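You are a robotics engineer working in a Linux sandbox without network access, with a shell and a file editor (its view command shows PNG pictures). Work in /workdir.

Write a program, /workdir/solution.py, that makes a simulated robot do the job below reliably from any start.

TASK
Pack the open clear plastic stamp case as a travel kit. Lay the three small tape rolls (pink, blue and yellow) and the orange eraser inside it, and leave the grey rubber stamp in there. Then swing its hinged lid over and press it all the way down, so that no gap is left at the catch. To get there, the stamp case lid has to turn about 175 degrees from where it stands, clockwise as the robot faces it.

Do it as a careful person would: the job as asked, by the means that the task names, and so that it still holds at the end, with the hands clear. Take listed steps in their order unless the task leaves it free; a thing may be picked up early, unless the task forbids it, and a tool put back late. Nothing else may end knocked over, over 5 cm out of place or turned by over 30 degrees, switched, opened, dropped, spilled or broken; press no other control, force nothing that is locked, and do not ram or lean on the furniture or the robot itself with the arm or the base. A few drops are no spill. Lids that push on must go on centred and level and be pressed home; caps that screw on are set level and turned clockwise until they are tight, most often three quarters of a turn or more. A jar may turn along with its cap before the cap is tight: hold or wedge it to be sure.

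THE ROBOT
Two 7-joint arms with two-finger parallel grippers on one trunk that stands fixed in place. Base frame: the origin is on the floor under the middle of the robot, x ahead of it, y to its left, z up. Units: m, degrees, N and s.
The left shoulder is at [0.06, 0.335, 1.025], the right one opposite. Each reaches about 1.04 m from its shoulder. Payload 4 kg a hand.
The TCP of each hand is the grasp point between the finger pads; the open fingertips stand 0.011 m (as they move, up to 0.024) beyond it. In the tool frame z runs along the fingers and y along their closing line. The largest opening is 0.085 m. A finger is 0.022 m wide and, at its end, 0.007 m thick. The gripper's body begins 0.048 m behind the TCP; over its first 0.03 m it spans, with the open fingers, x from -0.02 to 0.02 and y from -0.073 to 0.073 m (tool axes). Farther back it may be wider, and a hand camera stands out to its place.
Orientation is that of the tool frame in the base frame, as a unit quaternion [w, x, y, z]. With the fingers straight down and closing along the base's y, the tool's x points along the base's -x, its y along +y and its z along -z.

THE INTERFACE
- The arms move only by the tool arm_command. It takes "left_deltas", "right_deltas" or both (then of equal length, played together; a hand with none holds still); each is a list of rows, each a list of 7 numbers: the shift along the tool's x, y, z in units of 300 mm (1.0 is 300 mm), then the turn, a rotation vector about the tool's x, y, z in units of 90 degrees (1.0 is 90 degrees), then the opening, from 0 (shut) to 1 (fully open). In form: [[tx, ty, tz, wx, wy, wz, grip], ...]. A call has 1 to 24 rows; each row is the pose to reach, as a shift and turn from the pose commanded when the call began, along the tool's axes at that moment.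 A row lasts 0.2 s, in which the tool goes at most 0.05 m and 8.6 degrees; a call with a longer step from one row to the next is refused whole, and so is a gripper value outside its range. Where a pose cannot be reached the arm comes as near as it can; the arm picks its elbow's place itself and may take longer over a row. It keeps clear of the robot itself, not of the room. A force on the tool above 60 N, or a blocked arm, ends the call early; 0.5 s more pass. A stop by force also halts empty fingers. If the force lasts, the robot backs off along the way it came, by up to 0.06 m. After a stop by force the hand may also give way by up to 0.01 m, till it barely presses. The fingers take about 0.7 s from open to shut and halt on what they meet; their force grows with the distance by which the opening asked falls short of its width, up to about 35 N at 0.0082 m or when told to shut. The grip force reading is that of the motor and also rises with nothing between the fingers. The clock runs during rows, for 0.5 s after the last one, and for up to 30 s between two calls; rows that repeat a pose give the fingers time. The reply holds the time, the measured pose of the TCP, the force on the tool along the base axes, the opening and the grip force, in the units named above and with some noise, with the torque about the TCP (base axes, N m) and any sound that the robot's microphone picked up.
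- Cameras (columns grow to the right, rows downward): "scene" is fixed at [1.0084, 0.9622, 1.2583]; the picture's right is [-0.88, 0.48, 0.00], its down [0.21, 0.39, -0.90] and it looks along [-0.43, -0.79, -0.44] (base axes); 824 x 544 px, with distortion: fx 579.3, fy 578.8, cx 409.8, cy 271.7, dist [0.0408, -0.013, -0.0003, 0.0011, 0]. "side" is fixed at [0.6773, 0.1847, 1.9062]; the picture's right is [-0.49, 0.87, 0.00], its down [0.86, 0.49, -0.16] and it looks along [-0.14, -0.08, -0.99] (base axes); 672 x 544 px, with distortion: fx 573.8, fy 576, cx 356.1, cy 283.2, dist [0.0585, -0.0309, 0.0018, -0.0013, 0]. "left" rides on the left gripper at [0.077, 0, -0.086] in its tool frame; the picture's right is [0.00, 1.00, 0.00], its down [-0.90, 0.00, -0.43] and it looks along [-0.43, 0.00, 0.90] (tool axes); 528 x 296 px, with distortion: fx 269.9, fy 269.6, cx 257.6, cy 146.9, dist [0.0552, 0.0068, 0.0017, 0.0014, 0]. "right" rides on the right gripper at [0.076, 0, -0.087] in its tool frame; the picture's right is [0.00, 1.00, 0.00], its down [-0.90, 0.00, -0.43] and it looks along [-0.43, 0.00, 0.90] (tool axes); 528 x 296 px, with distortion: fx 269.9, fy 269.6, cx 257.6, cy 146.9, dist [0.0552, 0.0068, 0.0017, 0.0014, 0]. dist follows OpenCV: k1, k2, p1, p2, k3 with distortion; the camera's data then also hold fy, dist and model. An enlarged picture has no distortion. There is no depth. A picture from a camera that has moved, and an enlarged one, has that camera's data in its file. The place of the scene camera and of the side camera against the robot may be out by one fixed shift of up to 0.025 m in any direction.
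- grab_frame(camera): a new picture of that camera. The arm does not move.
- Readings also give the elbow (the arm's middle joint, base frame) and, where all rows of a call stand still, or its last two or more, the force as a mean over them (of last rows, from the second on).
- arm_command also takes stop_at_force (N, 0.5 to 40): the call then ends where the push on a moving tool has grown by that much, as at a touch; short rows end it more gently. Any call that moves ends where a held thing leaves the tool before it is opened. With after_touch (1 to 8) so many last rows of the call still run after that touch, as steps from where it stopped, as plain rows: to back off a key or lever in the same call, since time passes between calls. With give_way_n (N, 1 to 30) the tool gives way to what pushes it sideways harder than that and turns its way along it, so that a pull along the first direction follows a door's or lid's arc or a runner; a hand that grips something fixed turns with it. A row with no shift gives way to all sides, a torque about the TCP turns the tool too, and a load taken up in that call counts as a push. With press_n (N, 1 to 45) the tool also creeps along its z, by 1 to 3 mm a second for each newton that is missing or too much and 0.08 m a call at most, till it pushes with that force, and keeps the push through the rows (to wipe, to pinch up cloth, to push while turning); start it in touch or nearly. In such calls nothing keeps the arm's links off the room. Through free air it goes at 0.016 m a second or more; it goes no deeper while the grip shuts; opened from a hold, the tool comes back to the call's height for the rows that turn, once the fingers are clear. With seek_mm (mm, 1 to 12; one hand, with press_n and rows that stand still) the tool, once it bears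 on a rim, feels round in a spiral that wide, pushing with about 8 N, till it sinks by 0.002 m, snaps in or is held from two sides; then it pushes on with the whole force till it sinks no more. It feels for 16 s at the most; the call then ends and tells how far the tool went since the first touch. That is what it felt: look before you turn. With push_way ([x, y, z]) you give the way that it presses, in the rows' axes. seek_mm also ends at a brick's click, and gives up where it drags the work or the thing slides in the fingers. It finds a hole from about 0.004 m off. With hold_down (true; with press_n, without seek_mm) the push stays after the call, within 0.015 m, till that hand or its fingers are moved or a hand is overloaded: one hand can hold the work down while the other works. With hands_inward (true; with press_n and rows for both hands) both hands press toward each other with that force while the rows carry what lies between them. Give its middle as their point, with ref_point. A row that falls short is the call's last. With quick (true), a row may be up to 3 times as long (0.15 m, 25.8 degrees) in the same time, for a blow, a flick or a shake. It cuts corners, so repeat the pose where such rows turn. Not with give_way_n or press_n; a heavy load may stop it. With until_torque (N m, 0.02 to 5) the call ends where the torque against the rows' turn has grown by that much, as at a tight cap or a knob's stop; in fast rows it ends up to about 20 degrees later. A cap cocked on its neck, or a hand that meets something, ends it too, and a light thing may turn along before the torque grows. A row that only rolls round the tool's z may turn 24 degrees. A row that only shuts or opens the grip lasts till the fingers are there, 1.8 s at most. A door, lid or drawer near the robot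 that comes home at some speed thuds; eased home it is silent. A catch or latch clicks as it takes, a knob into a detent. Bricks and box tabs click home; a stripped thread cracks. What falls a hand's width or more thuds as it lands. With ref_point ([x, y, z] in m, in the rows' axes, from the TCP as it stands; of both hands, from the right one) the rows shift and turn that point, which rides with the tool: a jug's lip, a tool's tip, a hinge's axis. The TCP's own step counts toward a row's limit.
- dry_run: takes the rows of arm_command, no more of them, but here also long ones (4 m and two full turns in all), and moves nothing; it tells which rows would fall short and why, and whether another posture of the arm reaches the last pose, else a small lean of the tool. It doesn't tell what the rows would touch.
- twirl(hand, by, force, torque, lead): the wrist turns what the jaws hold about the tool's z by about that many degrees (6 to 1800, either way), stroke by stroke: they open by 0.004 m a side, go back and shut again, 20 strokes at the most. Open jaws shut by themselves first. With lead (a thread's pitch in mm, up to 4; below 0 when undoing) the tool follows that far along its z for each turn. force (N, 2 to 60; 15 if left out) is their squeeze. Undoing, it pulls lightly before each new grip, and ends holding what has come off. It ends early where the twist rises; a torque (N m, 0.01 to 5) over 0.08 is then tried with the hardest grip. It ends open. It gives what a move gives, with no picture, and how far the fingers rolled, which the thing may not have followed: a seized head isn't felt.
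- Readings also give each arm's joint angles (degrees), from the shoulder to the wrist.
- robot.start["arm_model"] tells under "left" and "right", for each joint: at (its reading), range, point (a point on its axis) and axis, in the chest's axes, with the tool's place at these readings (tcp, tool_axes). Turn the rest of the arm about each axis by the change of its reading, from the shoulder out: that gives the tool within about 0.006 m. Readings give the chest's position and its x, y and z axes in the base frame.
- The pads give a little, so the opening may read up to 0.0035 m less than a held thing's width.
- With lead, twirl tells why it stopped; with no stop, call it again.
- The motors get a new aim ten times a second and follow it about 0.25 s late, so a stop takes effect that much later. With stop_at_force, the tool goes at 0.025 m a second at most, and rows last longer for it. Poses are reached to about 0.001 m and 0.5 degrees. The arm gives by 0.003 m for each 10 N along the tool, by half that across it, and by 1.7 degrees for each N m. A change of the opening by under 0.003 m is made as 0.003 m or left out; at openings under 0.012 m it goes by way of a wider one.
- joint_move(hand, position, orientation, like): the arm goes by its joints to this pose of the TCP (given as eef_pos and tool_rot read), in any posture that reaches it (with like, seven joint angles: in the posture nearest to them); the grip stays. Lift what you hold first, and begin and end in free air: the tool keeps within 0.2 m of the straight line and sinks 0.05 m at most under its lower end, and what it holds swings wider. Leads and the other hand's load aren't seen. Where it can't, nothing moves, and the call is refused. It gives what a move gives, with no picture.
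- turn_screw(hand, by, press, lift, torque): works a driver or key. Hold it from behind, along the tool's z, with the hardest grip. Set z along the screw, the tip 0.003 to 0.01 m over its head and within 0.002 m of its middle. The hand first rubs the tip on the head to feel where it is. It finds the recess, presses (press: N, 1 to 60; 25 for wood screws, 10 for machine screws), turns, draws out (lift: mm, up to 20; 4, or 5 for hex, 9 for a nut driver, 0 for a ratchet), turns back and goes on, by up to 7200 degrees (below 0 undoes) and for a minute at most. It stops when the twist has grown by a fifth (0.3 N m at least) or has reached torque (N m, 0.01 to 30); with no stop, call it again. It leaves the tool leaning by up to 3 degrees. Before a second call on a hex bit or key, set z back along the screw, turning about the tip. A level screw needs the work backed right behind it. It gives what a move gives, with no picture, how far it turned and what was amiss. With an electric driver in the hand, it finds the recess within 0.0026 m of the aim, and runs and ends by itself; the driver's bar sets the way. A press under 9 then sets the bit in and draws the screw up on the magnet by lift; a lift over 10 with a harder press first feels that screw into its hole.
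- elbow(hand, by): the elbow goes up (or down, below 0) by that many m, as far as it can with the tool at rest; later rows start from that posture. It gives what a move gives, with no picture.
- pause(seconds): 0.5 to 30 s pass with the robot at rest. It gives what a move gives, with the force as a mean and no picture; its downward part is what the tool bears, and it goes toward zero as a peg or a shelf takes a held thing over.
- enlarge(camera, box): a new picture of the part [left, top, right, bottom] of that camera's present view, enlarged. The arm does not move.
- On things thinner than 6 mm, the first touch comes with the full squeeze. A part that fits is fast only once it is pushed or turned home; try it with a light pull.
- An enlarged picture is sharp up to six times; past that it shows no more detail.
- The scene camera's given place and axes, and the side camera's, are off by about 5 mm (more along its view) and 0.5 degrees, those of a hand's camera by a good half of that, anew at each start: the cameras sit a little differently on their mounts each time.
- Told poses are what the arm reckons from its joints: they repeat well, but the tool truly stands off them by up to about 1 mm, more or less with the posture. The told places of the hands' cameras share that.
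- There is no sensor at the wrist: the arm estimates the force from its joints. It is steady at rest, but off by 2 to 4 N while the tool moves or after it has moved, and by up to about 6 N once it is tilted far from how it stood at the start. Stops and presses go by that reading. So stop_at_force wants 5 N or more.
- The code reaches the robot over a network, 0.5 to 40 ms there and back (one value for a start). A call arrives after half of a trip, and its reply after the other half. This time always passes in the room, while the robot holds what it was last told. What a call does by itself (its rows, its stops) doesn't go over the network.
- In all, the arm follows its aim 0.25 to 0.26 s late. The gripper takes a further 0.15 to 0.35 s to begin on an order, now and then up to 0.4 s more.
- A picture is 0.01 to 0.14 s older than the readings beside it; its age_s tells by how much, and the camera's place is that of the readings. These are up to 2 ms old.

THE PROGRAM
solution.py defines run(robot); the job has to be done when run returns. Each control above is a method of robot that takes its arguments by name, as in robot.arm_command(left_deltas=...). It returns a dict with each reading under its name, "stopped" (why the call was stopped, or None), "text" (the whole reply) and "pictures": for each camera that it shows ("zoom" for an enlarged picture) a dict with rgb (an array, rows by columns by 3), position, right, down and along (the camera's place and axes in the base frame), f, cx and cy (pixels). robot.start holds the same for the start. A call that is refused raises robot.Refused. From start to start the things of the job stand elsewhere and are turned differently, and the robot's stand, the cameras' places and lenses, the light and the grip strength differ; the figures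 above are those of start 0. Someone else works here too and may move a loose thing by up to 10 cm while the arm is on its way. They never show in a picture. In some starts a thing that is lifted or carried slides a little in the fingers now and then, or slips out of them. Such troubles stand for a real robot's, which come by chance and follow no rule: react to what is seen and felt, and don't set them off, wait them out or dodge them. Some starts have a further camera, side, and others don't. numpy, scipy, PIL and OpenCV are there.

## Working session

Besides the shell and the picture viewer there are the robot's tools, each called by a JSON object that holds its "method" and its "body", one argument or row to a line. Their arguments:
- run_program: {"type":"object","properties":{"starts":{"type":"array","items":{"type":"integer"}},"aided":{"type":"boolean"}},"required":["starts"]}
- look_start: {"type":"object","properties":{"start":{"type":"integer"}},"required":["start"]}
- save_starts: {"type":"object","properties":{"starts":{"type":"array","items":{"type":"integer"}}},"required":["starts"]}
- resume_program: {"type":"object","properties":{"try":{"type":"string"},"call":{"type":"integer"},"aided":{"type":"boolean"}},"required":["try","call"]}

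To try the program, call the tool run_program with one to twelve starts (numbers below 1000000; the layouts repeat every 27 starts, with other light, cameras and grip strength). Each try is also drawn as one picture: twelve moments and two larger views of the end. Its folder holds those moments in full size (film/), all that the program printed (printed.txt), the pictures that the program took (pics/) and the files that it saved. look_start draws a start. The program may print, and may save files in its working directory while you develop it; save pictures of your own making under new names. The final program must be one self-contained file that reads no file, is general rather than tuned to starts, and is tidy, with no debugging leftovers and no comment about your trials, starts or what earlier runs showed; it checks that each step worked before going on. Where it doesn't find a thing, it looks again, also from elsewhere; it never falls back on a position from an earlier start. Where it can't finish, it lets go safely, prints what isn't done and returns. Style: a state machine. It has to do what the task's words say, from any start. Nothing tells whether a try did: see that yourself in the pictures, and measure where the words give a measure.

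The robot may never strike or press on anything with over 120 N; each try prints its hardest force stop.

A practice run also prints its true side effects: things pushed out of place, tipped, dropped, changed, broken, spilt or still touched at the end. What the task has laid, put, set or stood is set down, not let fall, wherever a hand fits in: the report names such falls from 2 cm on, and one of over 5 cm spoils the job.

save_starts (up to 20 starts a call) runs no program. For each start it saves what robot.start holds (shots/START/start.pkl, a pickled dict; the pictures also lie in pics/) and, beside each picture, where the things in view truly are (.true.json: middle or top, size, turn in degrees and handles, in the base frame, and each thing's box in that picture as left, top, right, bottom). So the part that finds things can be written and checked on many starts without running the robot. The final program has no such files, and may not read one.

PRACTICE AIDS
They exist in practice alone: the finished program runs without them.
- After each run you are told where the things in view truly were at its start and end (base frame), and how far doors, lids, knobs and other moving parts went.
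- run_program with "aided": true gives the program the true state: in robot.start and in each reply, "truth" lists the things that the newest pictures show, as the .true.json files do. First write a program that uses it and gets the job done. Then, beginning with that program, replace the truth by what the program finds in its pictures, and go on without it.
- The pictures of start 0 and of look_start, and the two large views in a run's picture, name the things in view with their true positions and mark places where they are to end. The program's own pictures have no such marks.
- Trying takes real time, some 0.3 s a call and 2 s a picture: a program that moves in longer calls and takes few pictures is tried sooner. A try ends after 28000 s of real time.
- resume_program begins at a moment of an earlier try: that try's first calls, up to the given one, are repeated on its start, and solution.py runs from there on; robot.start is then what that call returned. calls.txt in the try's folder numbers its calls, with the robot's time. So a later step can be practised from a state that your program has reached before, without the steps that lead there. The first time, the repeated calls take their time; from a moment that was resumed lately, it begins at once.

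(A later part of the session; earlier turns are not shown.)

{"method": "run_program", "body": {
  "starts": [300,301,302,303,304,305,306,307,308,309,310,311]
}}

```text
start 300: the program ran to its end; ended at 220 s after 125 calls; force stops 0; side effects: none; picture: runs/022_start300/film.png
truly, at the start (base frame, m): washi tape roll middle [0.663, -0.155, 0.767], turned -114.0 degrees; stamp case top [0.699, 0.139, 0.764], turned 7.0 degrees; washi tape roll middle [0.649, 0.447, 0.767], turned 91.0 degrees; washi tape roll middle [0.706, -0.408, 0.767], turned 41.0 degrees; eraser middle [0.778, 0.458, 0.766], turned 14.0 degrees; stamp case lid middle [0.515, 0.117, 0.789], turned to 175.0 degrees (shut 0.0, open 175.0)
truly, at the end (base frame, m): washi tape roll middle [0.743, 0.179, 0.771], turned -87.0 degrees; stamp case top [0.702, 0.134, 0.764], turned 8.0 degrees; washi tape roll middle [0.649, 0.166, 0.771], turned 69.0 degrees; washi tape roll middle [0.671, 0.114, 0.771], turned 111.0 degrees; eraser middle [0.749, 0.09, 0.77], turned -15.0 degrees; stamp case lid middle [0.703, 0.134, 0.781], turned to -0.0 degrees (shut 0.0, open 175.0)
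truly, parts that move: stamp case lid turns from 0 (shut) to 175 (open) degrees: 175 at the start, -0 to 175 on the way, -0 at the end; journal front pages turns from 0 (shut) to 183 (open) degrees: 180.8 at the start, 180.8 to 180.8 on the way, 180.8 at the end; pink clip jaw turns from 0 (shut) to 34 (open) degrees: 11.9 at the start, 11.9 to 11.9 on the way, 11.9 at the end; written journal page turns from 0 (shut) to 181 (open) degrees: -0 at the start, -0 to -0 on the way, -0 at the end
Done: the case is packed and shut.

start 301: the program ran to its end; ended at 212 s after 122 calls; force stops 0; side effects: none; picture: runs/022_start301/film.png
truly, at the start (base frame, m): washi tape roll middle [0.61, -0.348, 0.767], turned 60.0 degrees; stamp case top [0.582, 0.026, 0.767], turned -173.0 degrees; washi tape roll middle [0.594, 0.174, 0.767], turned -171.0 degrees; washi tape roll middle [0.483, -0.264, 0.767], turned 154.0 degrees; eraser middle [0.453, 0.329, 0.766], turned 116.0 degrees; stamp case lid middle [0.766, 0.05, 0.792], turned to 175.0 degrees (shut 0.0, open 175.0); stamp case middle [0.582, 0.026, 0.773], turned -173.0 degrees
truly, at the end (base frame, m): washi tape roll middle [0.611, 0.039, 0.774], turned 110.0 degrees; stamp case top [0.582, 0.019, 0.766], turned -174.0 degrees; washi tape roll middle [0.565, -0.007, 0.773], turned -142.0 degrees; washi tape roll middle [0.636, -0.014, 0.774], turned 161.0 degrees; eraser middle [0.53, 0.063, 0.771], turned 119.0 degrees; stamp case lid middle [0.581, 0.019, 0.783], turned to -0.0 degrees (shut 0.0, open 175.0)
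truly, parts that move: stamp case lid turns from 0 (shut) to 175 (open) degrees: 175 at the start, -0 to 175 on the way, -0 at the end; journal front pages turns from 0 (shut) to 183 (open) degrees: 180.8 at the start, 180.8 to 180.8 on the way, 180.8 at the end; pink clip jaw turns from 0 (shut) to 34 (open) degrees: 11.9 at the start, 11.9 to 11.9 on the way, 11.9 at the end; written journal page turns from 0 (shut) to 181 (open) degrees: -0 at the start, -0 to -0 on the way, -0 at the end; blue paint flip lid turns from 0 (shut) to 150 (open) degrees: -0 at the start, -0 to -0 on the way, -0 at the end; purple paint flip lid turns from 0 (shut) to 150 (open) degrees: -0 at the start, -0 to -0 on the way, -0 at the end
Done: the case is packed and shut.

start 302: the program ran to its end; ended at 238 s after 144 calls; force stops 0; side effects: none; picture: runs/022_start302/film.png
truly, at the start (base frame, m): washi tape roll middle [0.801, -0.229, 0.767], turned -125.0 degrees; stamp case top [0.698, -0.049, 0.764], turned 1.0 degrees; washi tape roll middle [0.61, 0.334, 0.767], turned 87.0 degrees; washi tape roll middle [0.666, -0.421, 0.767], turned -158.0 degrees; eraser middle [0.735, 0.388, 0.766], turned -40.0 degrees; stamp case lid middle [0.513, -0.053, 0.789], turned to 175.0 degrees (shut 0.0, open 175.0)
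truly, at the end (base frame, m): washi tape roll middle [0.749, -0.091, 0.771], turned -118.0 degrees; stamp case top [0.699, -0.055, 0.764], turned 2.0 degrees; washi tape roll middle [0.652, -0.013, 0.771], turned 82.0 degrees; washi tape roll middle [0.746, -0.018, 0.771], turned -135.0 degrees; eraser middle [0.676, -0.075, 0.77], turned -21.0 degrees; stamp case lid middle [0.7, -0.055, 0.781], turned to -0.0 degrees (shut 0.0, open 175.0)
truly, parts that move: stamp case lid turns from 0 (shut) to 175 (open) degrees: 175 at the start, -0 to 175 on the way, -0 at the end; journal front pages turns from 0 (shut) to 183 (open) degrees: 180.8 at the start, 180.8 to 180.8 on the way, 180.8 at the end; written journal page turns from 0 (shut) to 181 (open) degrees: -0 at the start, -0 to -0 on the way, -0 at the end
PICK_UP: the eraser has been moved
Done: the case is packed and shut.

start 303: the program ran to its end; ended at 218 s after 123 calls; force stops 0; side effects: none; picture: runs/022_start303/film.png
truly, at the start (base frame, m): washi tape roll middle [0.81, -0.33, 0.767], turned -105.0 degrees; stamp case top [0.704, -0.091, 0.764], turned 166.0 degrees; washi tape roll middle [0.853, 0.175, 0.767], turned 154.0 degrees; washi tape roll middle [0.834, -0.262, 0.767], turned -21.0 degrees; eraser middle [0.726, 0.157, 0.766], turned -131.0 degrees; stamp case lid middle [0.884, -0.136, 0.789], turned to 175.0 degrees (shut 0.0, open 175.0)
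truly, at the end (base frame, m): washi tape roll middle [0.669, -0.036, 0.771], turned -97.0 degrees; stamp case top [0.708, -0.083, 0.764], turned 168.0 degrees; washi tape roll middle [0.731, -0.084, 0.771], turned 111.0 degrees; washi tape roll middle [0.746, -0.135, 0.771], turned -70.0 degrees; eraser middle [0.658, -0.122, 0.77], turned -147.0 degrees; stamp case lid middle [0.707, -0.083, 0.781], turned to -0.0 degrees (shut 0.0, open 175.0)
truly, parts that move: stamp case lid turns from 0 (shut) to 175 (open) degrees: 175 at the start, -0 to 175 on the way, -0 at the end; journal front pages turns from 0 (shut) to 183 (open) degrees: 180.8 at the start, 180.8 to 180.8 on the way, 180.8 at the end; written journal page turns from 0 (shut) to 181 (open) degrees: -0 at the start, -0 to -0 on the way, -0 at the end; pink clip jaw turns from 0 (shut) to 34 (open) degrees: 11.9 at the start, 11.9 to 11.9 on the way, 11.9 at the end
Done: the case is packed and shut.

start 304: the program ran to its end; ended at 239 s after 138 calls; force stops 0; side effects: none; picture: runs/022_start304/film.png
truly, at the start (base frame, m): washi tape roll middle [0.845, -0.499, 0.767], turned 24.0 degrees; stamp case top [0.763, -0.118, 0.764], turned 91.0 degrees; washi tape roll middle [0.71, 0.221, 0.767], turned 27.0 degrees; washi tape roll middle [0.68, -0.468, 0.767], turned 140.0 degrees; eraser middle [0.795, 0.079, 0.766], turned -21.0 degrees; stamp case lid middle [0.767, -0.303, 0.789], turned to 175.0 degrees (shut 0.0, open 175.0)
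truly, at the end (base frame, m): washi tape roll middle [0.817, -0.073, 0.771], turned 71.0 degrees; stamp case top [0.771, -0.118, 0.764], turned 92.0 degrees; washi tape roll middle [0.72, -0.075, 0.771], turned -6.0 degrees; washi tape roll middle [0.715, -0.148, 0.771], turned 168.0 degrees; eraser middle [0.778, -0.137, 0.77], turned -44.0 degrees; stamp case lid middle [0.771, -0.117, 0.781], turned to -0.0 degrees (shut 0.0, open 175.0)
truly, parts that move: stamp case lid turns from 0 (shut) to 175 (open) degrees: 175 at the start, -0 to 175 on the way, -0 at the end; journal front pages turns from 0 (shut) to 183 (open) degrees: 180.8 at the start, 180.8 to 180.8 on the way, 180.8 at the end; written journal page turns from 0 (shut) to 181 (open) degrees: -0 at the start, -0 to -0 on the way, -0 at the end; pink clip jaw turns from 0 (shut) to 34 (open) degrees: 11.9 at the start, 11.9 to 11.9 on the way, 11.9 at the end; heat tool switch slides from 0 (shut) to 12 (open) mm: 0 at the start, 0 to 0 on the way, 0 at the end
PICK_UP: the eraser is no longer there
Done: the case is packed and shut.

start 305: the program ran to its end; ended at 217 s after 125 calls; force stops 0; side effects: none; picture: runs/022_start305/film.png
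truly, at the start (base frame, m): washi tape roll middle [0.731, -0.058, 0.767], turned 29.0 degrees; stamp case top [0.708, 0.141, 0.764], turned 168.0 degrees; washi tape roll middle [0.668, 0.331, 0.767], turned -118.0 degrees; washi tape roll middle [0.696, -0.152, 0.767], turned -168.0 degrees; eraser middle [0.782, 0.536, 0.766], turned 175.0 degrees; stamp case lid middle [0.89, 0.103, 0.789], turned to 175.0 degrees (shut 0.0, open 175.0)
truly, at the end (base frame, m): washi tape roll middle [0.672, 0.107, 0.771], turned 59.0 degrees; stamp case top [0.71, 0.156, 0.764], turned 173.0 degrees; washi tape roll middle [0.668, 0.205, 0.771], turned -128.0 degrees; washi tape roll middle [0.753, 0.113, 0.771], turned -151.0 degrees; eraser middle [0.728, 0.173, 0.77], turned 173.0 degrees; stamp case lid middle [0.709, 0.156, 0.781], turned to -0.0 degrees (shut 0.0, open 175.0)
truly, parts that move: stamp case lid turns from 0 (shut) to 175 (open) degrees: 175 at the start, -0 to 175 on the way, -0 at the end; journal front pages turns from 0 (shut) to 183 (open) degrees: 180.8 at the start, 180.8 to 180.8 on the way, 180.8 at the end; pink clip jaw turns from 0 (shut) to 34 (open) degrees: 11.9 at the start, 11.9 to 11.9 on the way, 11.9 at the end; written journal page turns from 0 (shut) to 181 (open) degrees: -0 at the start, -0 to -0 on the way, -0 at the end; blue paint flip lid turns from 0 (shut) to 150 (open) degrees: -0 at the start, -0 to -0 on the way, -0 at the end
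Done: the case is packed and shut.

start 306: the program ran to its end; ended at 213 s after 121 calls; force stops 0; side effects: none; picture: runs/022_start306/film.png
truly, at the start (base frame, m): washi tape roll middle [0.693, 0.021, 0.767], turned 141.0 degrees; stamp case top [0.7, 0.216, 0.764], turned 159.0 degrees; washi tape roll middle [0.712, 0.509, 0.767], turned 88.0 degrees; washi tape roll middle [0.799, -0.059, 0.767], turned 43.0 degrees; eraser middle [0.629, 0.621, 0.766], turned -90.0 degrees; stamp case lid middle [0.874, 0.151, 0.789], turned to 175.0 degrees (shut 0.0, open 175.0)
truly, at the end (base frame, m): washi tape roll middle [0.648, 0.207, 0.771], turned 143.0 degrees; stamp case top [0.705, 0.226, 0.764], turned 161.0 degrees; washi tape roll middle [0.674, 0.282, 0.771], turned 80.0 degrees; washi tape roll middle [0.729, 0.164, 0.771], turned 69.0 degrees; eraser middle [0.749, 0.232, 0.77], turned 162.0 degrees; stamp case lid middle [0.705, 0.226, 0.781], turned to -0.0 degrees (shut 0.0, open 175.0)
truly, parts that move: stamp case lid turns from 0 (shut) to 175 (open) degrees: 175 at the start, -0 to 175 on the way, -0 at the end; journal front pages turns from 0 (shut) to 183 (open) degrees: 180.8 at the start, 180.8 to 180.8 on the way, 180.8 at the end; pink clip jaw turns from 0 (shut) to 34 (open) degrees: 11.9 at the start, 11.9 to 11.9 on the way, 11.9 at the end; written journal page turns from 0 (shut) to 181 (open) degrees: -0 at the start, -0 to -0 on the way, -0 at the end; blue paint flip lid turns from 0 (shut) to 150 (open) degrees: -0 at the start, -0 to -0 on the way, -0 at the end
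Done: the case is packed and shut.

start 307: the program ran to its end; ended at 227 s after 125 calls; force stops 0; side effects: none; picture: runs/022_start307/film.png
truly, at the start (base frame, m): washi tape roll middle [0.612, -0.351, 0.767], turned 55.0 degrees; stamp case top [0.696, -0.048, 0.764], turned 69.0 degrees; washi tape roll middle [0.669, 0.279, 0.767], turned -109.0 degrees; washi tape roll middle [0.642, -0.529, 0.767], turned -41.0 degrees; eraser middle [0.655, 0.163, 0.766], turned 125.0 degrees; stamp case lid middle [0.631, -0.222, 0.789], turned to 175.0 degrees (shut 0.0, open 175.0)
truly, at the end (base frame, m): washi tape roll middle [0.648, -0.078, 0.771], turned 49.0 degrees; stamp case top [0.701, -0.049, 0.764], turned 71.0 degrees; washi tape roll middle [0.704, -0.089, 0.771], turned -125.0 degrees; washi tape roll middle [0.658, 0.004, 0.771], turned -33.0 degrees; eraser middle [0.764, -0.015, 0.77], turned 161.0 degrees; stamp case lid middle [0.701, -0.048, 0.781], turned to -0.0 degrees (shut 0.0, open 175.0)
truly, parts that move: stamp case lid turns from 0 (shut) to 175 (open) degrees: 175 at the start, -0 to 175 on the way, -0 at the end; journal front pages turns from 0 (shut) to 183 (open) degrees: 180.8 at the start, 180.8 to 180.8 on the way, 180.8 at the end; written journal page turns from 0 (shut) to 181 (open) degrees: -0 at the start, -0 to -0 on the way, -0 at the end; blank journal page turns from 0 (shut) to 181 (open) degrees: -0 at the start, -0 to -0 on the way, -0 at the end; pink clip jaw turns from 0 (shut) to 34 (open) degrees: 11.9 at the start, 11.9 to 11.9 on the way, 11.9 at the end
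Done: the case is packed and shut.

start 308: the program ran to its end; ended at 263 s after 157 calls; force stops 0; side effects: none; picture: runs/022_start308/film.png
truly, at the start (base frame, m): washi tape roll middle [0.778, -0.334, 0.767], turned -151.0 degrees; stamp case top [0.718, -0.053, 0.766], turned -103.0 degrees; washi tape roll middle [0.66, 0.272, 0.767], turned -45.0 degrees; washi tape roll middle [0.603, -0.41, 0.767], turned 168.0 degrees; eraser middle [0.786, 0.249, 0.766], turned -178.0 degrees; stamp case lid middle [0.76, 0.128, 0.791], turned to 175.0 degrees (shut 0.0, open 175.0)
truly, at the end (base frame, m): washi tape roll middle [0.77, -0.108, 0.774], turned -173.0 degrees; stamp case top [0.726, -0.052, 0.766], turned -105.0 degrees; washi tape roll middle [0.66, -0.074, 0.772], turned -71.0 degrees; washi tape roll middle [0.723, -0.01, 0.773], turned 146.0 degrees; eraser middle [0.782, -0.025, 0.772], turned 119.0 degrees; stamp case lid middle [0.725, -0.053, 0.783], turned to -0.0 degrees (shut 0.0, open 175.0)
truly, parts that move: stamp case lid turns from 0 (shut) to 175 (open) degrees: 175 at the start, -0 to 175 on the way, -0 at the end; journal front pages turns from 0 (shut) to 183 (open) degrees: 180.8 at the start, 180.8 to 180.8 on the way, 180.8 at the end; written journal page turns from 0 (shut) to 181 (open) degrees: -0 at the start, -0 to -0 on the way, -0 at the end; pink clip jaw turns from 0 (shut) to 34 (open) degrees: 11.9 at the start, 11.9 to 11.9 on the way, 11.9 at the end
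Done: the case is packed and shut.

start 309: the program ran to its end; ended at 227 s after 128 calls; force stops 0; side effects: none; picture: runs/022_start309/film.png
truly, at the start (base frame, m): washi tape roll middle [0.691, -0.277, 0.767], turned -98.0 degrees; stamp case top [0.69, 0.132, 0.764], turned -12.0 degrees; washi tape roll middle [0.604, 0.531, 0.767], turned -47.0 degrees; washi tape roll middle [0.77, -0.289, 0.767], turned 9.0 degrees; eraser middle [0.744, 0.456, 0.766], turned 78.0 degrees; stamp case lid middle [0.509, 0.169, 0.789], turned to 175.0 degrees (shut 0.0, open 175.0)
truly, at the end (base frame, m): washi tape roll middle [0.716, 0.116, 0.771], turned -93.0 degrees; stamp case top [0.694, 0.138, 0.764], turned -12.0 degrees; washi tape roll middle [0.747, 0.167, 0.771], turned -85.0 degrees; washi tape roll middle [0.688, 0.164, 0.771], turned 10.0 degrees; eraser middle [0.646, 0.181, 0.77], turned 78.0 degrees; stamp case lid middle [0.694, 0.137, 0.781], turned to -0.0 degrees (shut 0.0, open 175.0)
truly, parts that move: stamp case lid turns from 0 (shut) to 175 (open) degrees: 175 at the start, -0 to 175 on the way, -0 at the end; journal front pages turns from 0 (shut) to 183 (open) degrees: 180.8 at the start, 180.8 to 180.8 on the way, 180.8 at the end; pink clip jaw turns from 0 (shut) to 34 (open) degrees: 11.9 at the start, 11.9 to 11.9 on the way, 11.9 at the end; written journal page turns from 0 (shut) to 181 (open) degrees: -0 at the start, -0 to -0 on the way, -0 at the end; blank journal page turns from 0 (shut) to 181 (open) degrees: -0 at the start, -0 to -0 on the way, -0 at the end
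Done: the case is packed and shut.

start 310: the program ran to its end; ended at 242 s after 140 calls; force stops 0; side effects: none; picture: runs/022_start310/film.png
truly, at the start (base frame, m): washi tape roll middle [0.839, -0.113, 0.767], turned -169.0 degrees; stamp case top [0.737, 0.105, 0.764], turned -47.0 degrees; washi tape roll middle [0.697, 0.505, 0.767], turned 32.0 degrees; washi tape roll middle [0.786, -0.318, 0.767], turned 159.0 degrees; eraser middle [0.693, 0.336, 0.766], turned 20.0 degrees; stamp case lid middle [0.612, 0.241, 0.789], turned to 175.0 degrees (shut 0.0, open 175.0)
truly, at the end (base frame, m): washi tape roll middle [0.806, 0.116, 0.771], turned -161.0 degrees; stamp case top [0.739, 0.109, 0.764], turned -48.0 degrees; washi tape roll middle [0.742, 0.048, 0.771], turned -11.0 degrees; washi tape roll middle [0.71, 0.115, 0.771], turned -174.0 degrees; eraser middle [0.736, 0.171, 0.77], turned 19.0 degrees; stamp case lid middle [0.739, 0.108, 0.781], turned to -0.0 degrees (shut 0.0, open 175.0)
truly, parts that move: stamp case lid turns from 0 (shut) to 175 (open) degrees: 175 at the start, -0 to 175 on the way, -0 at the end; journal front pages turns from 0 (shut) to 183 (open) degrees: 180.8 at the start, 180.8 to 180.8 on the way, 180.8 at the end; written journal page turns from 0 (shut) to 181 (open) degrees: -0 at the start, -0 to -0 on the way, -0 at the end; blank journal page turns from 0 (shut) to 181 (open) degrees: -0 at the start, -0 to -0 on the way, -0 at the end
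PICK_UP: the blue roll is no longer there
Done: the case is packed and shut.

start 311: the program ran to its end; ended at 289 s after 165 calls; force stops 0; side effects: none; picture: runs/022_start311/film.png
truly, at the start (base frame, m): washi tape roll middle [0.63, -0.112, 0.767], turned 92.0 degrees; stamp case top [0.682, 0.178, 0.764], turned 116.0 degrees; washi tape roll middle [0.722, 0.401, 0.767], turned -113.0 degrees; washi tape roll middle [0.622, -0.329, 0.767], turned 87.0 degrees; eraser middle [0.586, 0.48, 0.766], turned 31.0 degrees; stamp case lid middle [0.764, 0.012, 0.789], turned to 175.0 degrees (shut 0.0, open 175.0)
truly, at the end (base frame, m): washi tape roll middle [0.681, 0.119, 0.771], turned 85.0 degrees; stamp case top [0.693, 0.18, 0.764], turned 116.0 degrees; washi tape roll middle [0.634, 0.196, 0.771], turned -127.0 degrees; washi tape roll middle [0.721, 0.239, 0.771], turned 113.0 degrees; eraser middle [0.716, 0.174, 0.77], turned -41.0 degrees; stamp case lid middle [0.692, 0.181, 0.781], turned to -0.0 degrees (shut 0.0, open 175.0)
truly, parts that move: stamp case lid turns from 0 (shut) to 175 (open) degrees: 175 at the start, -0 to 175 on the way, -0 at the end; journal front pages turns from 0 (shut) to 183 (open) degrees: 180.8 at the start, 180.8 to 180.8 on the way, 180.8 at the end; written journal page turns from 0 (shut) to 181 (open) degrees: -0 at the start, -0 to -0 on the way, -0 at the end
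CARRY: the yellow roll slipped out of the fingers
CARRY: the yellow roll slipped out of the fingers
Done: the case is packed and shut.
```

```bash
cd /workdir && ls runs/022_start311 runs/022_start311/film; cat runs/022_start311/printed.txt; head -30 runs/022_start311/calls.txt | cut -c1-160; grep -c . runs/022_start311/calls.txt
```

```text
runs/022_start311:
calls.txt
film
film.png
pics
printed.txt
solution.py

runs/022_start311/film:
00_0s.png
01_26s.png
02_45s.png
03_62s.png
04_81s.png
05_101s.png
06_120s.png
07_145s.png
08_175s.png
09_209s.png
10_252s.png
11_289s.png
CARRY: the yellow roll slipped out of the fingers
CARRY: the yellow roll slipped out of the fingers
Done: the case is packed and shut.
1 12.3 s joint_move
2 20.5 s joint_move
3 20.6 s grab_frame
4 22.8 s joint_move
5 22.9 s dry_run
6 24.6 s arm_command
7 25.7 s arm_command
8 28.4 s arm_command
9 29.5 s arm_command
10 30.6 s arm_command
11 32.1 s joint_move
12 33.9 s arm_command
13 33.9 s grab_frame
14 36.9 s joint_move
15 40.2 s joint_move
16 40.3 s grab_frame
17 45.4 s joint_move
18 48.8 s joint_move
19 48.9 s dry_run
20 50.0 s arm_command
21 51.1 s arm_command
22 51.1 s grab_frame
23 51.9 s arm_command
24 53.6 s arm_command
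25 55.1 s arm_command
26 57.1 s arm_command
27 60.4 s arm_command
28 60.4 s grab_frame
29 62.3 s arm_command
30 63.4 s arm_command
165
```

View /workdir/runs/022_start311/film.png

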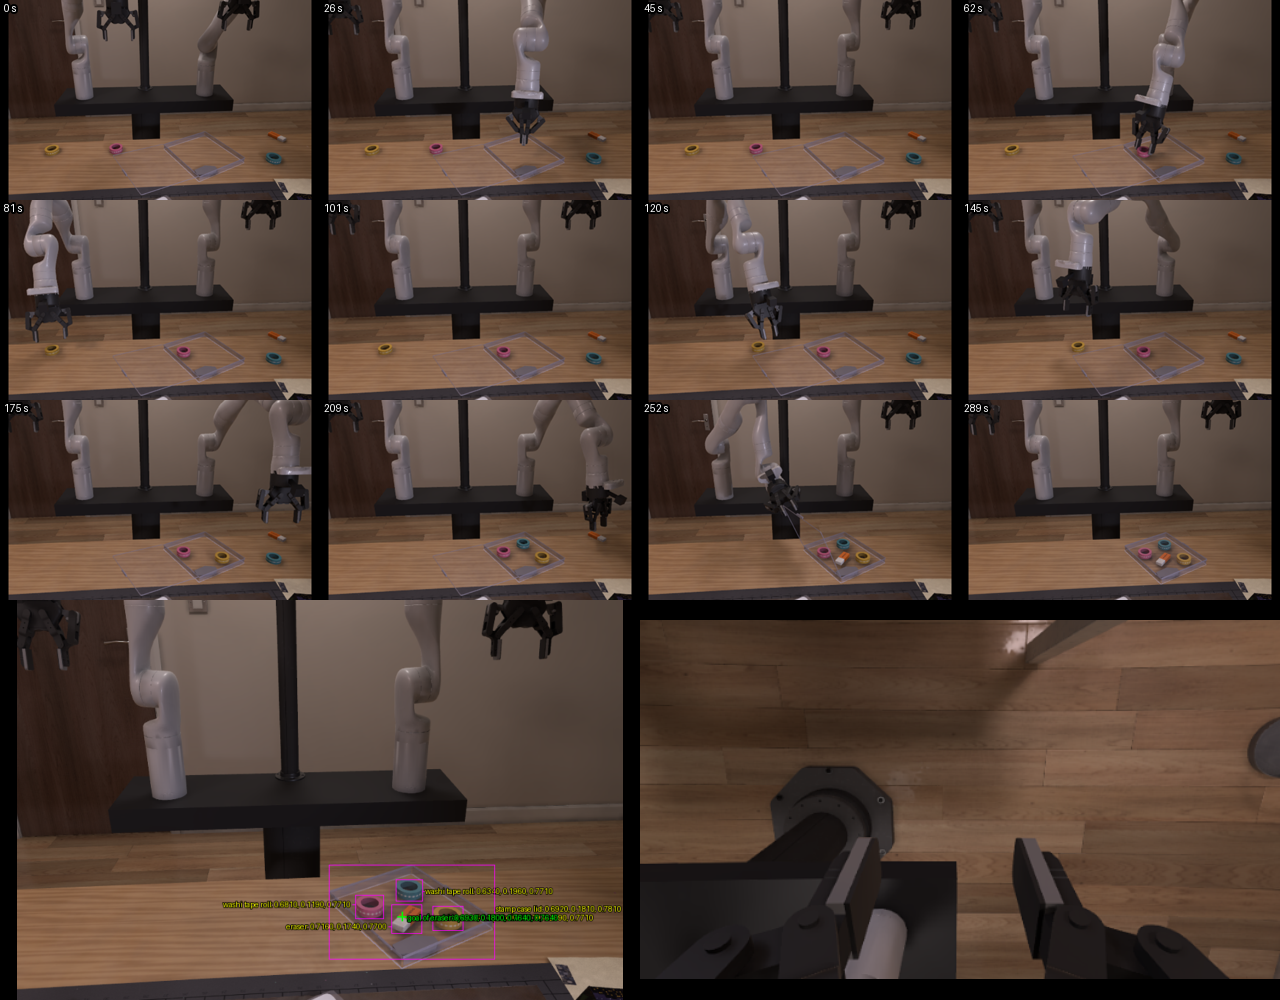

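{"method": "run_program", "body": {
  "starts": [312,313,314,315,316,317,318,319,320,321,322,323]
}}

```text
start 312: the program ran to its end; ended at 243 s after 141 calls; force stops 0; side effects: none; picture: runs/023_start312/film.png
truly, at the start (base frame, m): washi tape roll middle [0.749, -0.452, 0.767], turned -73.0 degrees; stamp case top [0.728, -0.108, 0.766], turned 13.0 degrees; washi tape roll middle [0.683, 0.359, 0.767], turned 138.0 degrees; washi tape roll middle [0.8, -0.345, 0.767], turned 27.0 degrees; eraser middle [0.579, 0.037, 0.766], turned 115.0 degrees; stamp case lid middle [0.547, -0.151, 0.787], turned to 175.0 degrees (shut 0.0, open 175.0)
truly, at the end (base frame, m): washi tape roll middle [0.786, -0.142, 0.774], turned -58.0 degrees; stamp case top [0.729, -0.115, 0.766], turned 14.0 degrees; washi tape roll middle [0.703, -0.137, 0.773], turned 101.0 degrees; washi tape roll middle [0.765, -0.064, 0.774], turned 47.0 degrees; eraser middle [0.679, -0.078, 0.771], turned 148.0 degrees; stamp case lid middle [0.73, -0.115, 0.783], turned to -0.0 degrees (shut 0.0, open 175.0)
truly, parts that move: stamp case lid turns from 0 (shut) to 175 (open) degrees: 175 at the start, -0 to 175 on the way, -0 at the end; journal front pages turns from 0 (shut) to 183 (open) degrees: 180.8 at the start, 180.8 to 180.8 on the way, 180.8 at the end; written journal page turns from 0 (shut) to 181 (open) degrees: -0 at the start, -0 to -0 on the way, -0 at the end; blank journal page turns from 0 (shut) to 181 (open) degrees: -0 at the start, -0 to -0 on the way, -0 at the end; pink clip jaw turns from 0 (shut) to 34 (open) degrees: 11.9 at the start, 11.9 to 11.9 on the way, 11.9 at the end
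PICK_UP: the yellow roll has been moved
Done: the case is packed and shut.

start 313: the program ran to its end; ended at 223 s after 127 calls; force stops 0; side effects: none; picture: runs/023_start313/film.png
truly, at the start (base frame, m): washi tape roll middle [0.711, -0.364, 0.767], turned -155.0 degrees; stamp case top [0.714, -0.125, 0.764], turned 0.0 degrees; washi tape roll middle [0.725, 0.287, 0.767], turned -75.0 degrees; washi tape roll middle [0.628, -0.316, 0.767], turned 97.0 degrees; eraser middle [0.746, 0.376, 0.766], turned -166.0 degrees; stamp case lid middle [0.529, -0.124, 0.789], turned to 175.0 degrees (shut 0.0, open 175.0); cling stamp middle [0.67, -0.199, 0.765], turned 1.0 degrees
truly, at the end (base frame, m): washi tape roll middle [0.766, -0.158, 0.771], turned -133.0 degrees; stamp case top [0.718, -0.117, 0.764], turned -1.0 degrees; washi tape roll middle [0.767, -0.075, 0.771], turned -89.0 degrees; washi tape roll middle [0.672, -0.076, 0.771], turned 103.0 degrees; eraser middle [0.703, -0.131, 0.77], turned 157.0 degrees; stamp case lid middle [0.719, -0.117, 0.781], turned to -0.0 degrees (shut 0.0, open 175.0)
truly, parts that move: stamp case lid turns from 0 (shut) to 175 (open) degrees: 175 at the start, -0 to 175 on the way, -0 at the end; journal front pages turns from 0 (shut) to 183 (open) degrees: 180.8 at the start, 180.8 to 180.8 on the way, 180.8 at the end; written journal page turns from 0 (shut) to 181 (open) degrees: -0 at the start, -0 to -0 on the way, -0 at the end; blank journal page turns from 0 (shut) to 181 (open) degrees: -0 at the start, -0 to -0 on the way, -0 at the end; blue paint flip lid turns from 0 (shut) to 150 (open) degrees: -0 at the start, -0 to -0 on the way, -0 at the end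; pink clip jaw turns from 0 (shut) to 34 (open) degrees: 11.9 at the start, 11.9 to 11.9 on the way, 11.9 at the end
Done: the case is packed and shut.

start 314: the program ran to its end; ended at 219 s after 120 calls; force stops 0; side effects: none; picture: runs/023_start314/film.png
truly, at the start (base frame, m): washi tape roll middle [0.206, -0.646, 0.767], turned 172.0 degrees; stamp case top [0.495, -0.356, 0.764], turned 142.0 degrees; washi tape roll middle [0.58, -0.189, 0.767], turned -14.0 degrees; washi tape roll middle [0.11, -0.663, 0.767], turned 28.0 degrees; eraser middle [0.724, -0.219, 0.766], turned 45.0 degrees; stamp case lid middle [0.642, -0.47, 0.789], turned to 175.0 degrees (shut 0.0, open 175.0)
truly, at the end (base frame, m): washi tape roll middle [0.484, -0.291, 0.771], turned -150.0 degrees; stamp case top [0.501, -0.348, 0.764], turned 146.0 degrees; washi tape roll middle [0.439, -0.358, 0.771], turned -33.0 degrees; washi tape roll middle [0.537, -0.358, 0.771], turned 103.0 degrees; eraser middle [0.513, -0.421, 0.77], turned 33.0 degrees; stamp case lid middle [0.501, -0.348, 0.781], turned to -0.0 degrees (shut 0.0, open 175.0); stamp case middle [0.501, -0.348, 0.77], turned 146.0 degrees; cling stamp middle [0.579, -0.311, 0.765], turned 147.0 degrees
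truly, parts that move: stamp case lid turns from 0 (shut) to 175 (open) degrees: 175 at the start, -0 to 175 on the way, -0 at the end; journal front pages turns from 0 (shut) to 183 (open) degrees: 180.8 at the start, 180.8 to 180.8 on the way, 180.8 at the end; pink clip jaw turns from 0 (shut) to 34 (open) degrees: 11.9 at the start, 11.9 to 11.9 on the way, 11.9 at the end; written journal page turns from 0 (shut) to 181 (open) degrees: -0 at the start, -0 to -0 on the way, -0 at the end
Done: the case is packed and shut.

start 315: the program ran to its end; ended at 229 s after 128 calls; force stops 0; side effects: none; picture: runs/023_start315/film.png
truly, at the start (base frame, m): washi tape roll middle [0.601, -0.374, 0.767], turned 129.0 degrees; stamp case top [0.646, -0.09, 0.764], turned -100.0 degrees; washi tape roll middle [0.59, 0.268, 0.767], turned -147.0 degrees; washi tape roll middle [0.715, -0.325, 0.767], turned 46.0 degrees; eraser middle [0.787, 0.36, 0.766], turned -134.0 degrees; stamp case lid middle [0.678, 0.093, 0.789], turned to 175.0 degrees (shut 0.0, open 175.0); cling stamp middle [0.581, -0.034, 0.765], turned -99.0 degrees; stamp case middle [0.646, -0.09, 0.77], turned -100.0 degrees
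truly, at the end (base frame, m): washi tape roll middle [0.65, -0.046, 0.771], turned 131.0 degrees; stamp case top [0.658, -0.091, 0.764], turned -102.0 degrees; washi tape roll middle [0.72, -0.07, 0.771], turned -174.0 degrees; washi tape roll middle [0.698, -0.133, 0.771], turned 71.0 degrees; eraser middle [0.605, -0.123, 0.77], turned 168.0 degrees; stamp case lid middle [0.658, -0.092, 0.781], turned to -0.0 degrees (shut 0.0, open 175.0)
truly, parts that move: stamp case lid turns from 0 (shut) to 175 (open) degrees: 175 at the start, -0 to 175 on the way, -0 at the end; journal front pages turns from 0 (shut) to 183 (open) degrees: 180.8 at the start, 180.8 to 180.8 on the way, 180.8 at the end; written journal page turns from 0 (shut) to 181 (open) degrees: -0 at the start, -0 to -0 on the way, -0 at the end; pink clip jaw turns from 0 (shut) to 34 (open) degrees: 11.9 at the start, 11.9 to 11.9 on the way, 11.9 at the end
Done: the case is packed and shut.

start 316: the program ran to its end; ended at 278 s after 153 calls; force stops 0; side effects: none; picture: runs/023_start316/film.png
truly, at the start (base frame, m): washi tape roll middle [0.594, -0.049, 0.767], turned 28.0 degrees; stamp case top [0.628, 0.137, 0.764], turned 129.0 degrees; washi tape roll middle [0.593, 0.471, 0.767], turned 124.0 degrees; washi tape roll middle [0.609, -0.224, 0.767], turned -50.0 degrees; eraser middle [0.596, 0.57, 0.766], turned 65.0 degrees; stamp case lid middle [0.746, -0.006, 0.789], turned to 175.0 degrees (shut 0.0, open 175.0); stamp case middle [0.628, 0.137, 0.77], turned 129.0 degrees
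truly, at the end (base frame, m): washi tape roll middle [0.57, 0.146, 0.771], turned 45.0 degrees; stamp case top [0.633, 0.14, 0.764], turned 131.0 degrees; washi tape roll middle [0.632, 0.199, 0.771], turned 104.0 degrees; washi tape roll middle [0.617, 0.071, 0.771], turned -31.0 degrees; eraser middle [0.664, 0.112, 0.77], turned -27.0 degrees; stamp case lid middle [0.633, 0.141, 0.781], turned to -0.0 degrees (shut 0.0, open 175.0)
truly, parts that move: stamp case lid turns from 0 (shut) to 175 (open) degrees: 175 at the start, -0 to 175 on the way, -0 at the end; journal front pages turns from 0 (shut) to 183 (open) degrees: 180.8 at the start, 180.8 to 180.8 on the way, 180.8 at the end; pink clip jaw turns from 0 (shut) to 34 (open) degrees: 11.9 at the start, 11.9 to 11.9 on the way, 11.9 at the end; written journal page turns from 0 (shut) to 181 (open) degrees: -0 at the start, -0 to -0 on the way, -0 at the end
PICK_UP: the pink roll has been moved
CARRY: the eraser slipped out of the fingers
Done: the case is packed and shut.

start 317: the program ran to its end; ended at 239 s after 132 calls; force stops 0; side effects: none; picture: runs/023_start317/film.png
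truly, at the start (base frame, m): washi tape roll middle [0.746, -0.596, 0.767], turned 50.0 degrees; stamp case top [0.629, -0.258, 0.764], turned -123.0 degrees; washi tape roll middle [0.661, 0.178, 0.767], turned 52.0 degrees; washi tape roll middle [0.594, -0.517, 0.767], turned -28.0 degrees; eraser middle [0.748, 0.076, 0.767], turned 10.0 degrees; stamp case lid middle [0.73, -0.103, 0.789], turned to 175.0 degrees (shut 0.0, open 175.0); cling stamp middle [0.591, -0.181, 0.765], turned -122.0 degrees
truly, at the end (base frame, m): washi tape roll middle [0.652, -0.216, 0.771], turned 37.0 degrees; stamp case top [0.64, -0.262, 0.764], turned -125.0 degrees; washi tape roll middle [0.703, -0.254, 0.771], turned 37.0 degrees; washi tape roll middle [0.658, -0.319, 0.771], turned -16.0 degrees; eraser middle [0.575, -0.27, 0.77], turned -13.0 degrees; stamp case lid middle [0.639, -0.262, 0.781], turned to -0.0 degrees (shut 0.0, open 175.0)
truly, parts that move: stamp case lid turns from 0 (shut) to 175 (open) degrees: 175 at the start, -0 to 175 on the way, -0 at the end; journal front pages turns from 0 (shut) to 183 (open) degrees: 180.8 at the start, 180.8 to 180.8 on the way, 180.8 at the end; written journal page turns from 0 (shut) to 181 (open) degrees: -0 at the start, -0 to -0 on the way, -0 at the end; blank journal page turns from 0 (shut) to 181 (open) degrees: -0 at the start, -0 to -0 on the way, -0 at the end; pink clip jaw turns from 0 (shut) to 34 (open) degrees: 11.9 at the start, 11.9 to 11.9 on the way, 11.9 at the end; heat tool switch slides from 0 (shut) to 12 (open) mm: 0 at the start, 0 to 0 on the way, 0 at the end
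Done: the case is packed and shut.

start 318: the program ran to its end; ended at 283 s after 154 calls; force stops 0; side effects: none; picture: runs/023_start318/film.png
truly, at the start (base frame, m): washi tape roll middle [0.633, -0.215, 0.767], turned 154.0 degrees; stamp case top [0.676, 0.169, 0.764], turned 80.0 degrees; washi tape roll middle [0.636, 0.475, 0.767], turned -18.0 degrees; washi tape roll middle [0.789, -0.236, 0.767], turned 155.0 degrees; eraser middle [0.703, 0.557, 0.766], turned 53.0 degrees; stamp case lid middle [0.643, -0.014, 0.789], turned to 175.0 degrees (shut 0.0, open 175.0)
truly, at the end (base frame, m): washi tape roll middle [0.662, 0.216, 0.771], turned -161.0 degrees; stamp case top [0.692, 0.164, 0.764], turned 80.0 degrees; washi tape roll middle [0.747, 0.193, 0.771], turned -43.0 degrees; washi tape roll middle [0.646, 0.122, 0.771], turned -166.0 degrees; eraser middle [0.699, 0.153, 0.77], turned -10.0 degrees; stamp case lid middle [0.692, 0.165, 0.781], turned to -0.0 degrees (shut 0.0, open 175.0)
truly, parts that move: stamp case lid turns from 0 (shut) to 175 (open) degrees: 175 at the start, -0 to 175 on the way, -0 at the end; journal front pages turns from 0 (shut) to 183 (open) degrees: 180.8 at the start, 180.8 to 180.8 on the way, 180.8 at the end; pink clip jaw turns from 0 (shut) to 34 (open) degrees: 11.9 at the start, 11.9 to 11.9 on the way, 11.9 at the end; written journal page turns from 0 (shut) to 181 (open) degrees: -0 at the start, -0 to -0 on the way, -0 at the end
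PICK_UP: the pink roll has been moved
PICK_UP: the blue roll slipped out of the fingers
Done: the case is packed and shut.

start 319: the program ran to its end; ended at 235 s after 127 calls; force stops 0; side effects: none; picture: runs/023_start319/film.png
truly, at the start (base frame, m): washi tape roll middle [0.714, -0.335, 0.767], turned -114.0 degrees; stamp case top [0.685, -0.136, 0.764], turned -70.0 degrees; washi tape roll middle [0.62, 0.18, 0.767], turned -144.0 degrees; washi tape roll middle [0.772, -0.437, 0.767], turned -120.0 degrees; eraser middle [0.762, 0.377, 0.766], turned -57.0 degrees; stamp case lid middle [0.621, 0.038, 0.789], turned to 175.0 degrees (shut 0.0, open 175.0)
truly, at the end (base frame, m): washi tape roll middle [0.76, -0.138, 0.771], turned -91.0 degrees; stamp case top [0.7, -0.128, 0.764], turned -72.0 degrees; washi tape roll middle [0.725, -0.067, 0.771], turned -139.0 degrees; washi tape roll middle [0.671, -0.091, 0.771], turned -94.0 degrees; eraser middle [0.668, -0.178, 0.77], turned -50.0 degrees; stamp case lid middle [0.701, -0.129, 0.781], turned to -0.0 degrees (shut 0.0, open 175.0)
truly, parts that move: stamp case lid turns from 0 (shut) to 175 (open) degrees: 175 at the start, -0 to 175 on the way, -0 at the end; journal front pages turns from 0 (shut) to 183 (open) degrees: 180.8 at the start, 180.8 to 180.8 on the way, 180.8 at the end; written journal page turns from 0 (shut) to 181 (open) degrees: -0 at the start, -0 to -0 on the way, -0 at the end; pink clip jaw turns from 0 (shut) to 34 (open) degrees: 11.9 at the start, 11.9 to 11.9 on the way, 11.9 at the end
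Done: the case is packed and shut.

start 320: the program ran to its end; ended at 226 s after 126 calls; force stops 0; side effects: none; picture: runs/023_start320/film.png
truly, at the start (base frame, m): washi tape roll middle [0.736, -0.223, 0.767], turned -165.0 degrees; stamp case top [0.69, 0.087, 0.766], turned -17.0 degrees; washi tape roll middle [0.724, 0.352, 0.767], turned -54.0 degrees; washi tape roll middle [0.66, -0.279, 0.767], turned -164.0 degrees; eraser middle [0.638, 0.445, 0.766], turned -41.0 degrees; stamp case lid middle [0.513, 0.142, 0.787], turned to 175.0 degrees (shut 0.0, open 175.0)
truly, at the end (base frame, m): washi tape roll middle [0.715, 0.035, 0.774], turned -153.0 degrees; stamp case top [0.692, 0.093, 0.766], turned -19.0 degrees; washi tape roll middle [0.66, 0.145, 0.773], turned -71.0 degrees; washi tape roll middle [0.655, 0.087, 0.773], turned -128.0 degrees; eraser middle [0.749, 0.132, 0.772], turned -18.0 degrees; stamp case lid middle [0.692, 0.093, 0.783], turned to -0.0 degrees (shut 0.0, open 175.0)
truly, parts that move: stamp case lid turns from 0 (shut) to 175 (open) degrees: 175 at the start, -0 to 175 on the way, -0 at the end; journal front pages turns from 0 (shut) to 183 (open) degrees: 180.8 at the start, 180.8 to 180.8 on the way, 180.8 at the end; pink clip jaw turns from 0 (shut) to 34 (open) degrees: 11.9 at the start, 11.9 to 11.9 on the way, 11.9 at the end; written journal page turns from 0 (shut) to 181 (open) degrees: -0 at the start, -0 to -0 on the way, -0 at the end
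Done: the case is packed and shut.

start 321: the program ran to its end; ended at 240 s after 140 calls; force stops 0; side effects: none; picture: runs/023_start321/film.png
truly, at the start (base frame, m): washi tape roll middle [0.642, -0.227, 0.767], turned -68.0 degrees; stamp case top [0.776, 0.013, 0.766], turned -55.0 degrees; washi tape roll middle [0.658, 0.347, 0.767], turned 4.0 degrees; washi tape roll middle [0.724, -0.423, 0.767], turned 56.0 degrees; eraser middle [0.822, 0.214, 0.766], turned 74.0 degrees; stamp case lid middle [0.67, 0.166, 0.787], turned to 175.0 degrees (shut 0.0, open 175.0)
truly, at the end (base frame, m): washi tape roll middle [0.858, 0.032, 0.774], turned -60.0 degrees; stamp case top [0.78, 0.017, 0.766], turned -47.0 degrees; washi tape roll middle [0.776, 0.079, 0.773], turned -5.0 degrees; washi tape roll middle [0.748, 0.029, 0.773], turned 77.0 degrees; eraser middle [0.789, -0.04, 0.772], turned 65.0 degrees; stamp case lid middle [0.78, 0.017, 0.783], turned to -0.0 degrees (shut 0.0, open 175.0)
truly, parts that move: stamp case lid turns from 0 (shut) to 175 (open) degrees: 175 at the start, -0 to 175 on the way, -0 at the end; journal front pages turns from 0 (shut) to 183 (open) degrees: 180.8 at the start, 180.8 to 180.8 on the way, 180.8 at the end; written journal page turns from 0 (shut) to 181 (open) degrees: -0 at the start, -0 to -0 on the way, -0 at the end; pink clip jaw turns from 0 (shut) to 34 (open) degrees: 11.9 at the start, 11.9 to 11.9 on the way, 11.9 at the end; blank journal page turns from 0 (shut) to 181 (open) degrees: -0 at the start, -0 to -0 on the way, -0 at the end
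Done: the case is packed and shut.

start 322: the program ran to its end; ended at 299 s after 172 calls; force stops 0; side effects: none; picture: runs/023_start322/film.png
truly, at the start (base frame, m): washi tape roll middle [0.62, -0.092, 0.767], turned -118.0 degrees; stamp case top [0.725, 0.237, 0.766], turned -69.0 degrees; washi tape roll middle [0.612, 0.48, 0.767], turned 72.0 degrees; washi tape roll middle [0.746, -0.114, 0.767], turned 83.0 degrees; eraser middle [0.703, 0.607, 0.766], turned -140.0 degrees; stamp case lid middle [0.659, 0.411, 0.787], turned to 175.0 degrees (shut 0.0, open 175.0)
truly, at the end (base frame, m): washi tape roll middle [0.706, 0.265, 0.773], turned -71.0 degrees; stamp case top [0.731, 0.239, 0.766], turned -72.0 degrees; washi tape roll middle [0.699, 0.186, 0.773], turned 120.0 degrees; washi tape roll middle [0.796, 0.228, 0.774], turned 126.0 degrees; eraser middle [0.762, 0.301, 0.772], turned -139.0 degrees; stamp case lid middle [0.731, 0.238, 0.783], turned to -0.0 degrees (shut 0.0, open 175.0)
truly, parts that move: stamp case lid turns from 0 (shut) to 175 (open) degrees: 175 at the start, -0 to 175 on the way, -0 at the end; journal front pages turns from 0 (shut) to 183 (open) degrees: 180.8 at the start, 180.8 to 180.8 on the way, 180.8 at the end; pink clip jaw turns from 0 (shut) to 34 (open) degrees: 11.9 at the start, 11.9 to 11.9 on the way, 11.9 at the end; written journal page turns from 0 (shut) to 181 (open) degrees: -0 at the start, -0 to -0 on the way, -0 at the end
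PICK_UP: the pink roll has been moved
Done: the case is packed and shut.

start 323: the program ran to its end; ended at 215 s after 122 calls; force stops 0; side effects: none; picture: runs/023_start323/film.png
truly, at the start (base frame, m): washi tape roll middle [0.789, -0.239, 0.767], turned 12.0 degrees; stamp case top [0.764, 0.028, 0.766], turned -142.0 degrees; washi tape roll middle [0.824, 0.29, 0.767], turned 99.0 degrees; washi tape roll middle [0.832, -0.403, 0.767], turned -28.0 degrees; eraser middle [0.789, 0.213, 0.766], turned 62.0 degrees; stamp case lid middle [0.911, 0.141, 0.791], turned to 175.0 degrees (shut 0.0, open 175.0)
truly, at the end (base frame, m): washi tape roll middle [0.753, -0.037, 0.773], turned 16.0 degrees; stamp case top [0.768, 0.022, 0.766], turned -143.0 degrees; washi tape roll middle [0.709, 0.038, 0.772], turned 100.0 degrees; washi tape roll middle [0.776, 0.04, 0.773], turned 1.0 degrees; eraser middle [0.83, 0.0, 0.772], turned 60.0 degrees; stamp case lid middle [0.767, 0.021, 0.783], turned to -0.0 degrees (shut 0.0, open 175.0)
truly, parts that move: stamp case lid turns from 0 (shut) to 175 (open) degrees: 175 at the start, -0 to 175 on the way, -0 at the end; journal front pages turns from 0 (shut) to 183 (open) degrees: 180.8 at the start, 180.8 to 180.8 on the way, 180.8 at the end; pink clip jaw turns from 0 (shut) to 34 (open) degrees: 11.9 at the start, 11.9 to 11.9 on the way, 11.9 at the end; written journal page turns from 0 (shut) to 181 (open) degrees: -0 at the start, -0 to -0 on the way, -0 at the end; blank journal page turns from 0 (shut) to 181 (open) degrees: -0 at the start, -0 to -0 on the way, -0 at the end; heat tool switch slides from 0 (shut) to 12 (open) mm: 0 at the start, 0 to 0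 on the way, 0 at the end; blue paint flip lid turns from 0 (shut) to 150 (open) degrees: -0 at the start, -0 to -0 on the way, -0 at the end
Done: the case is packed and shut.
```

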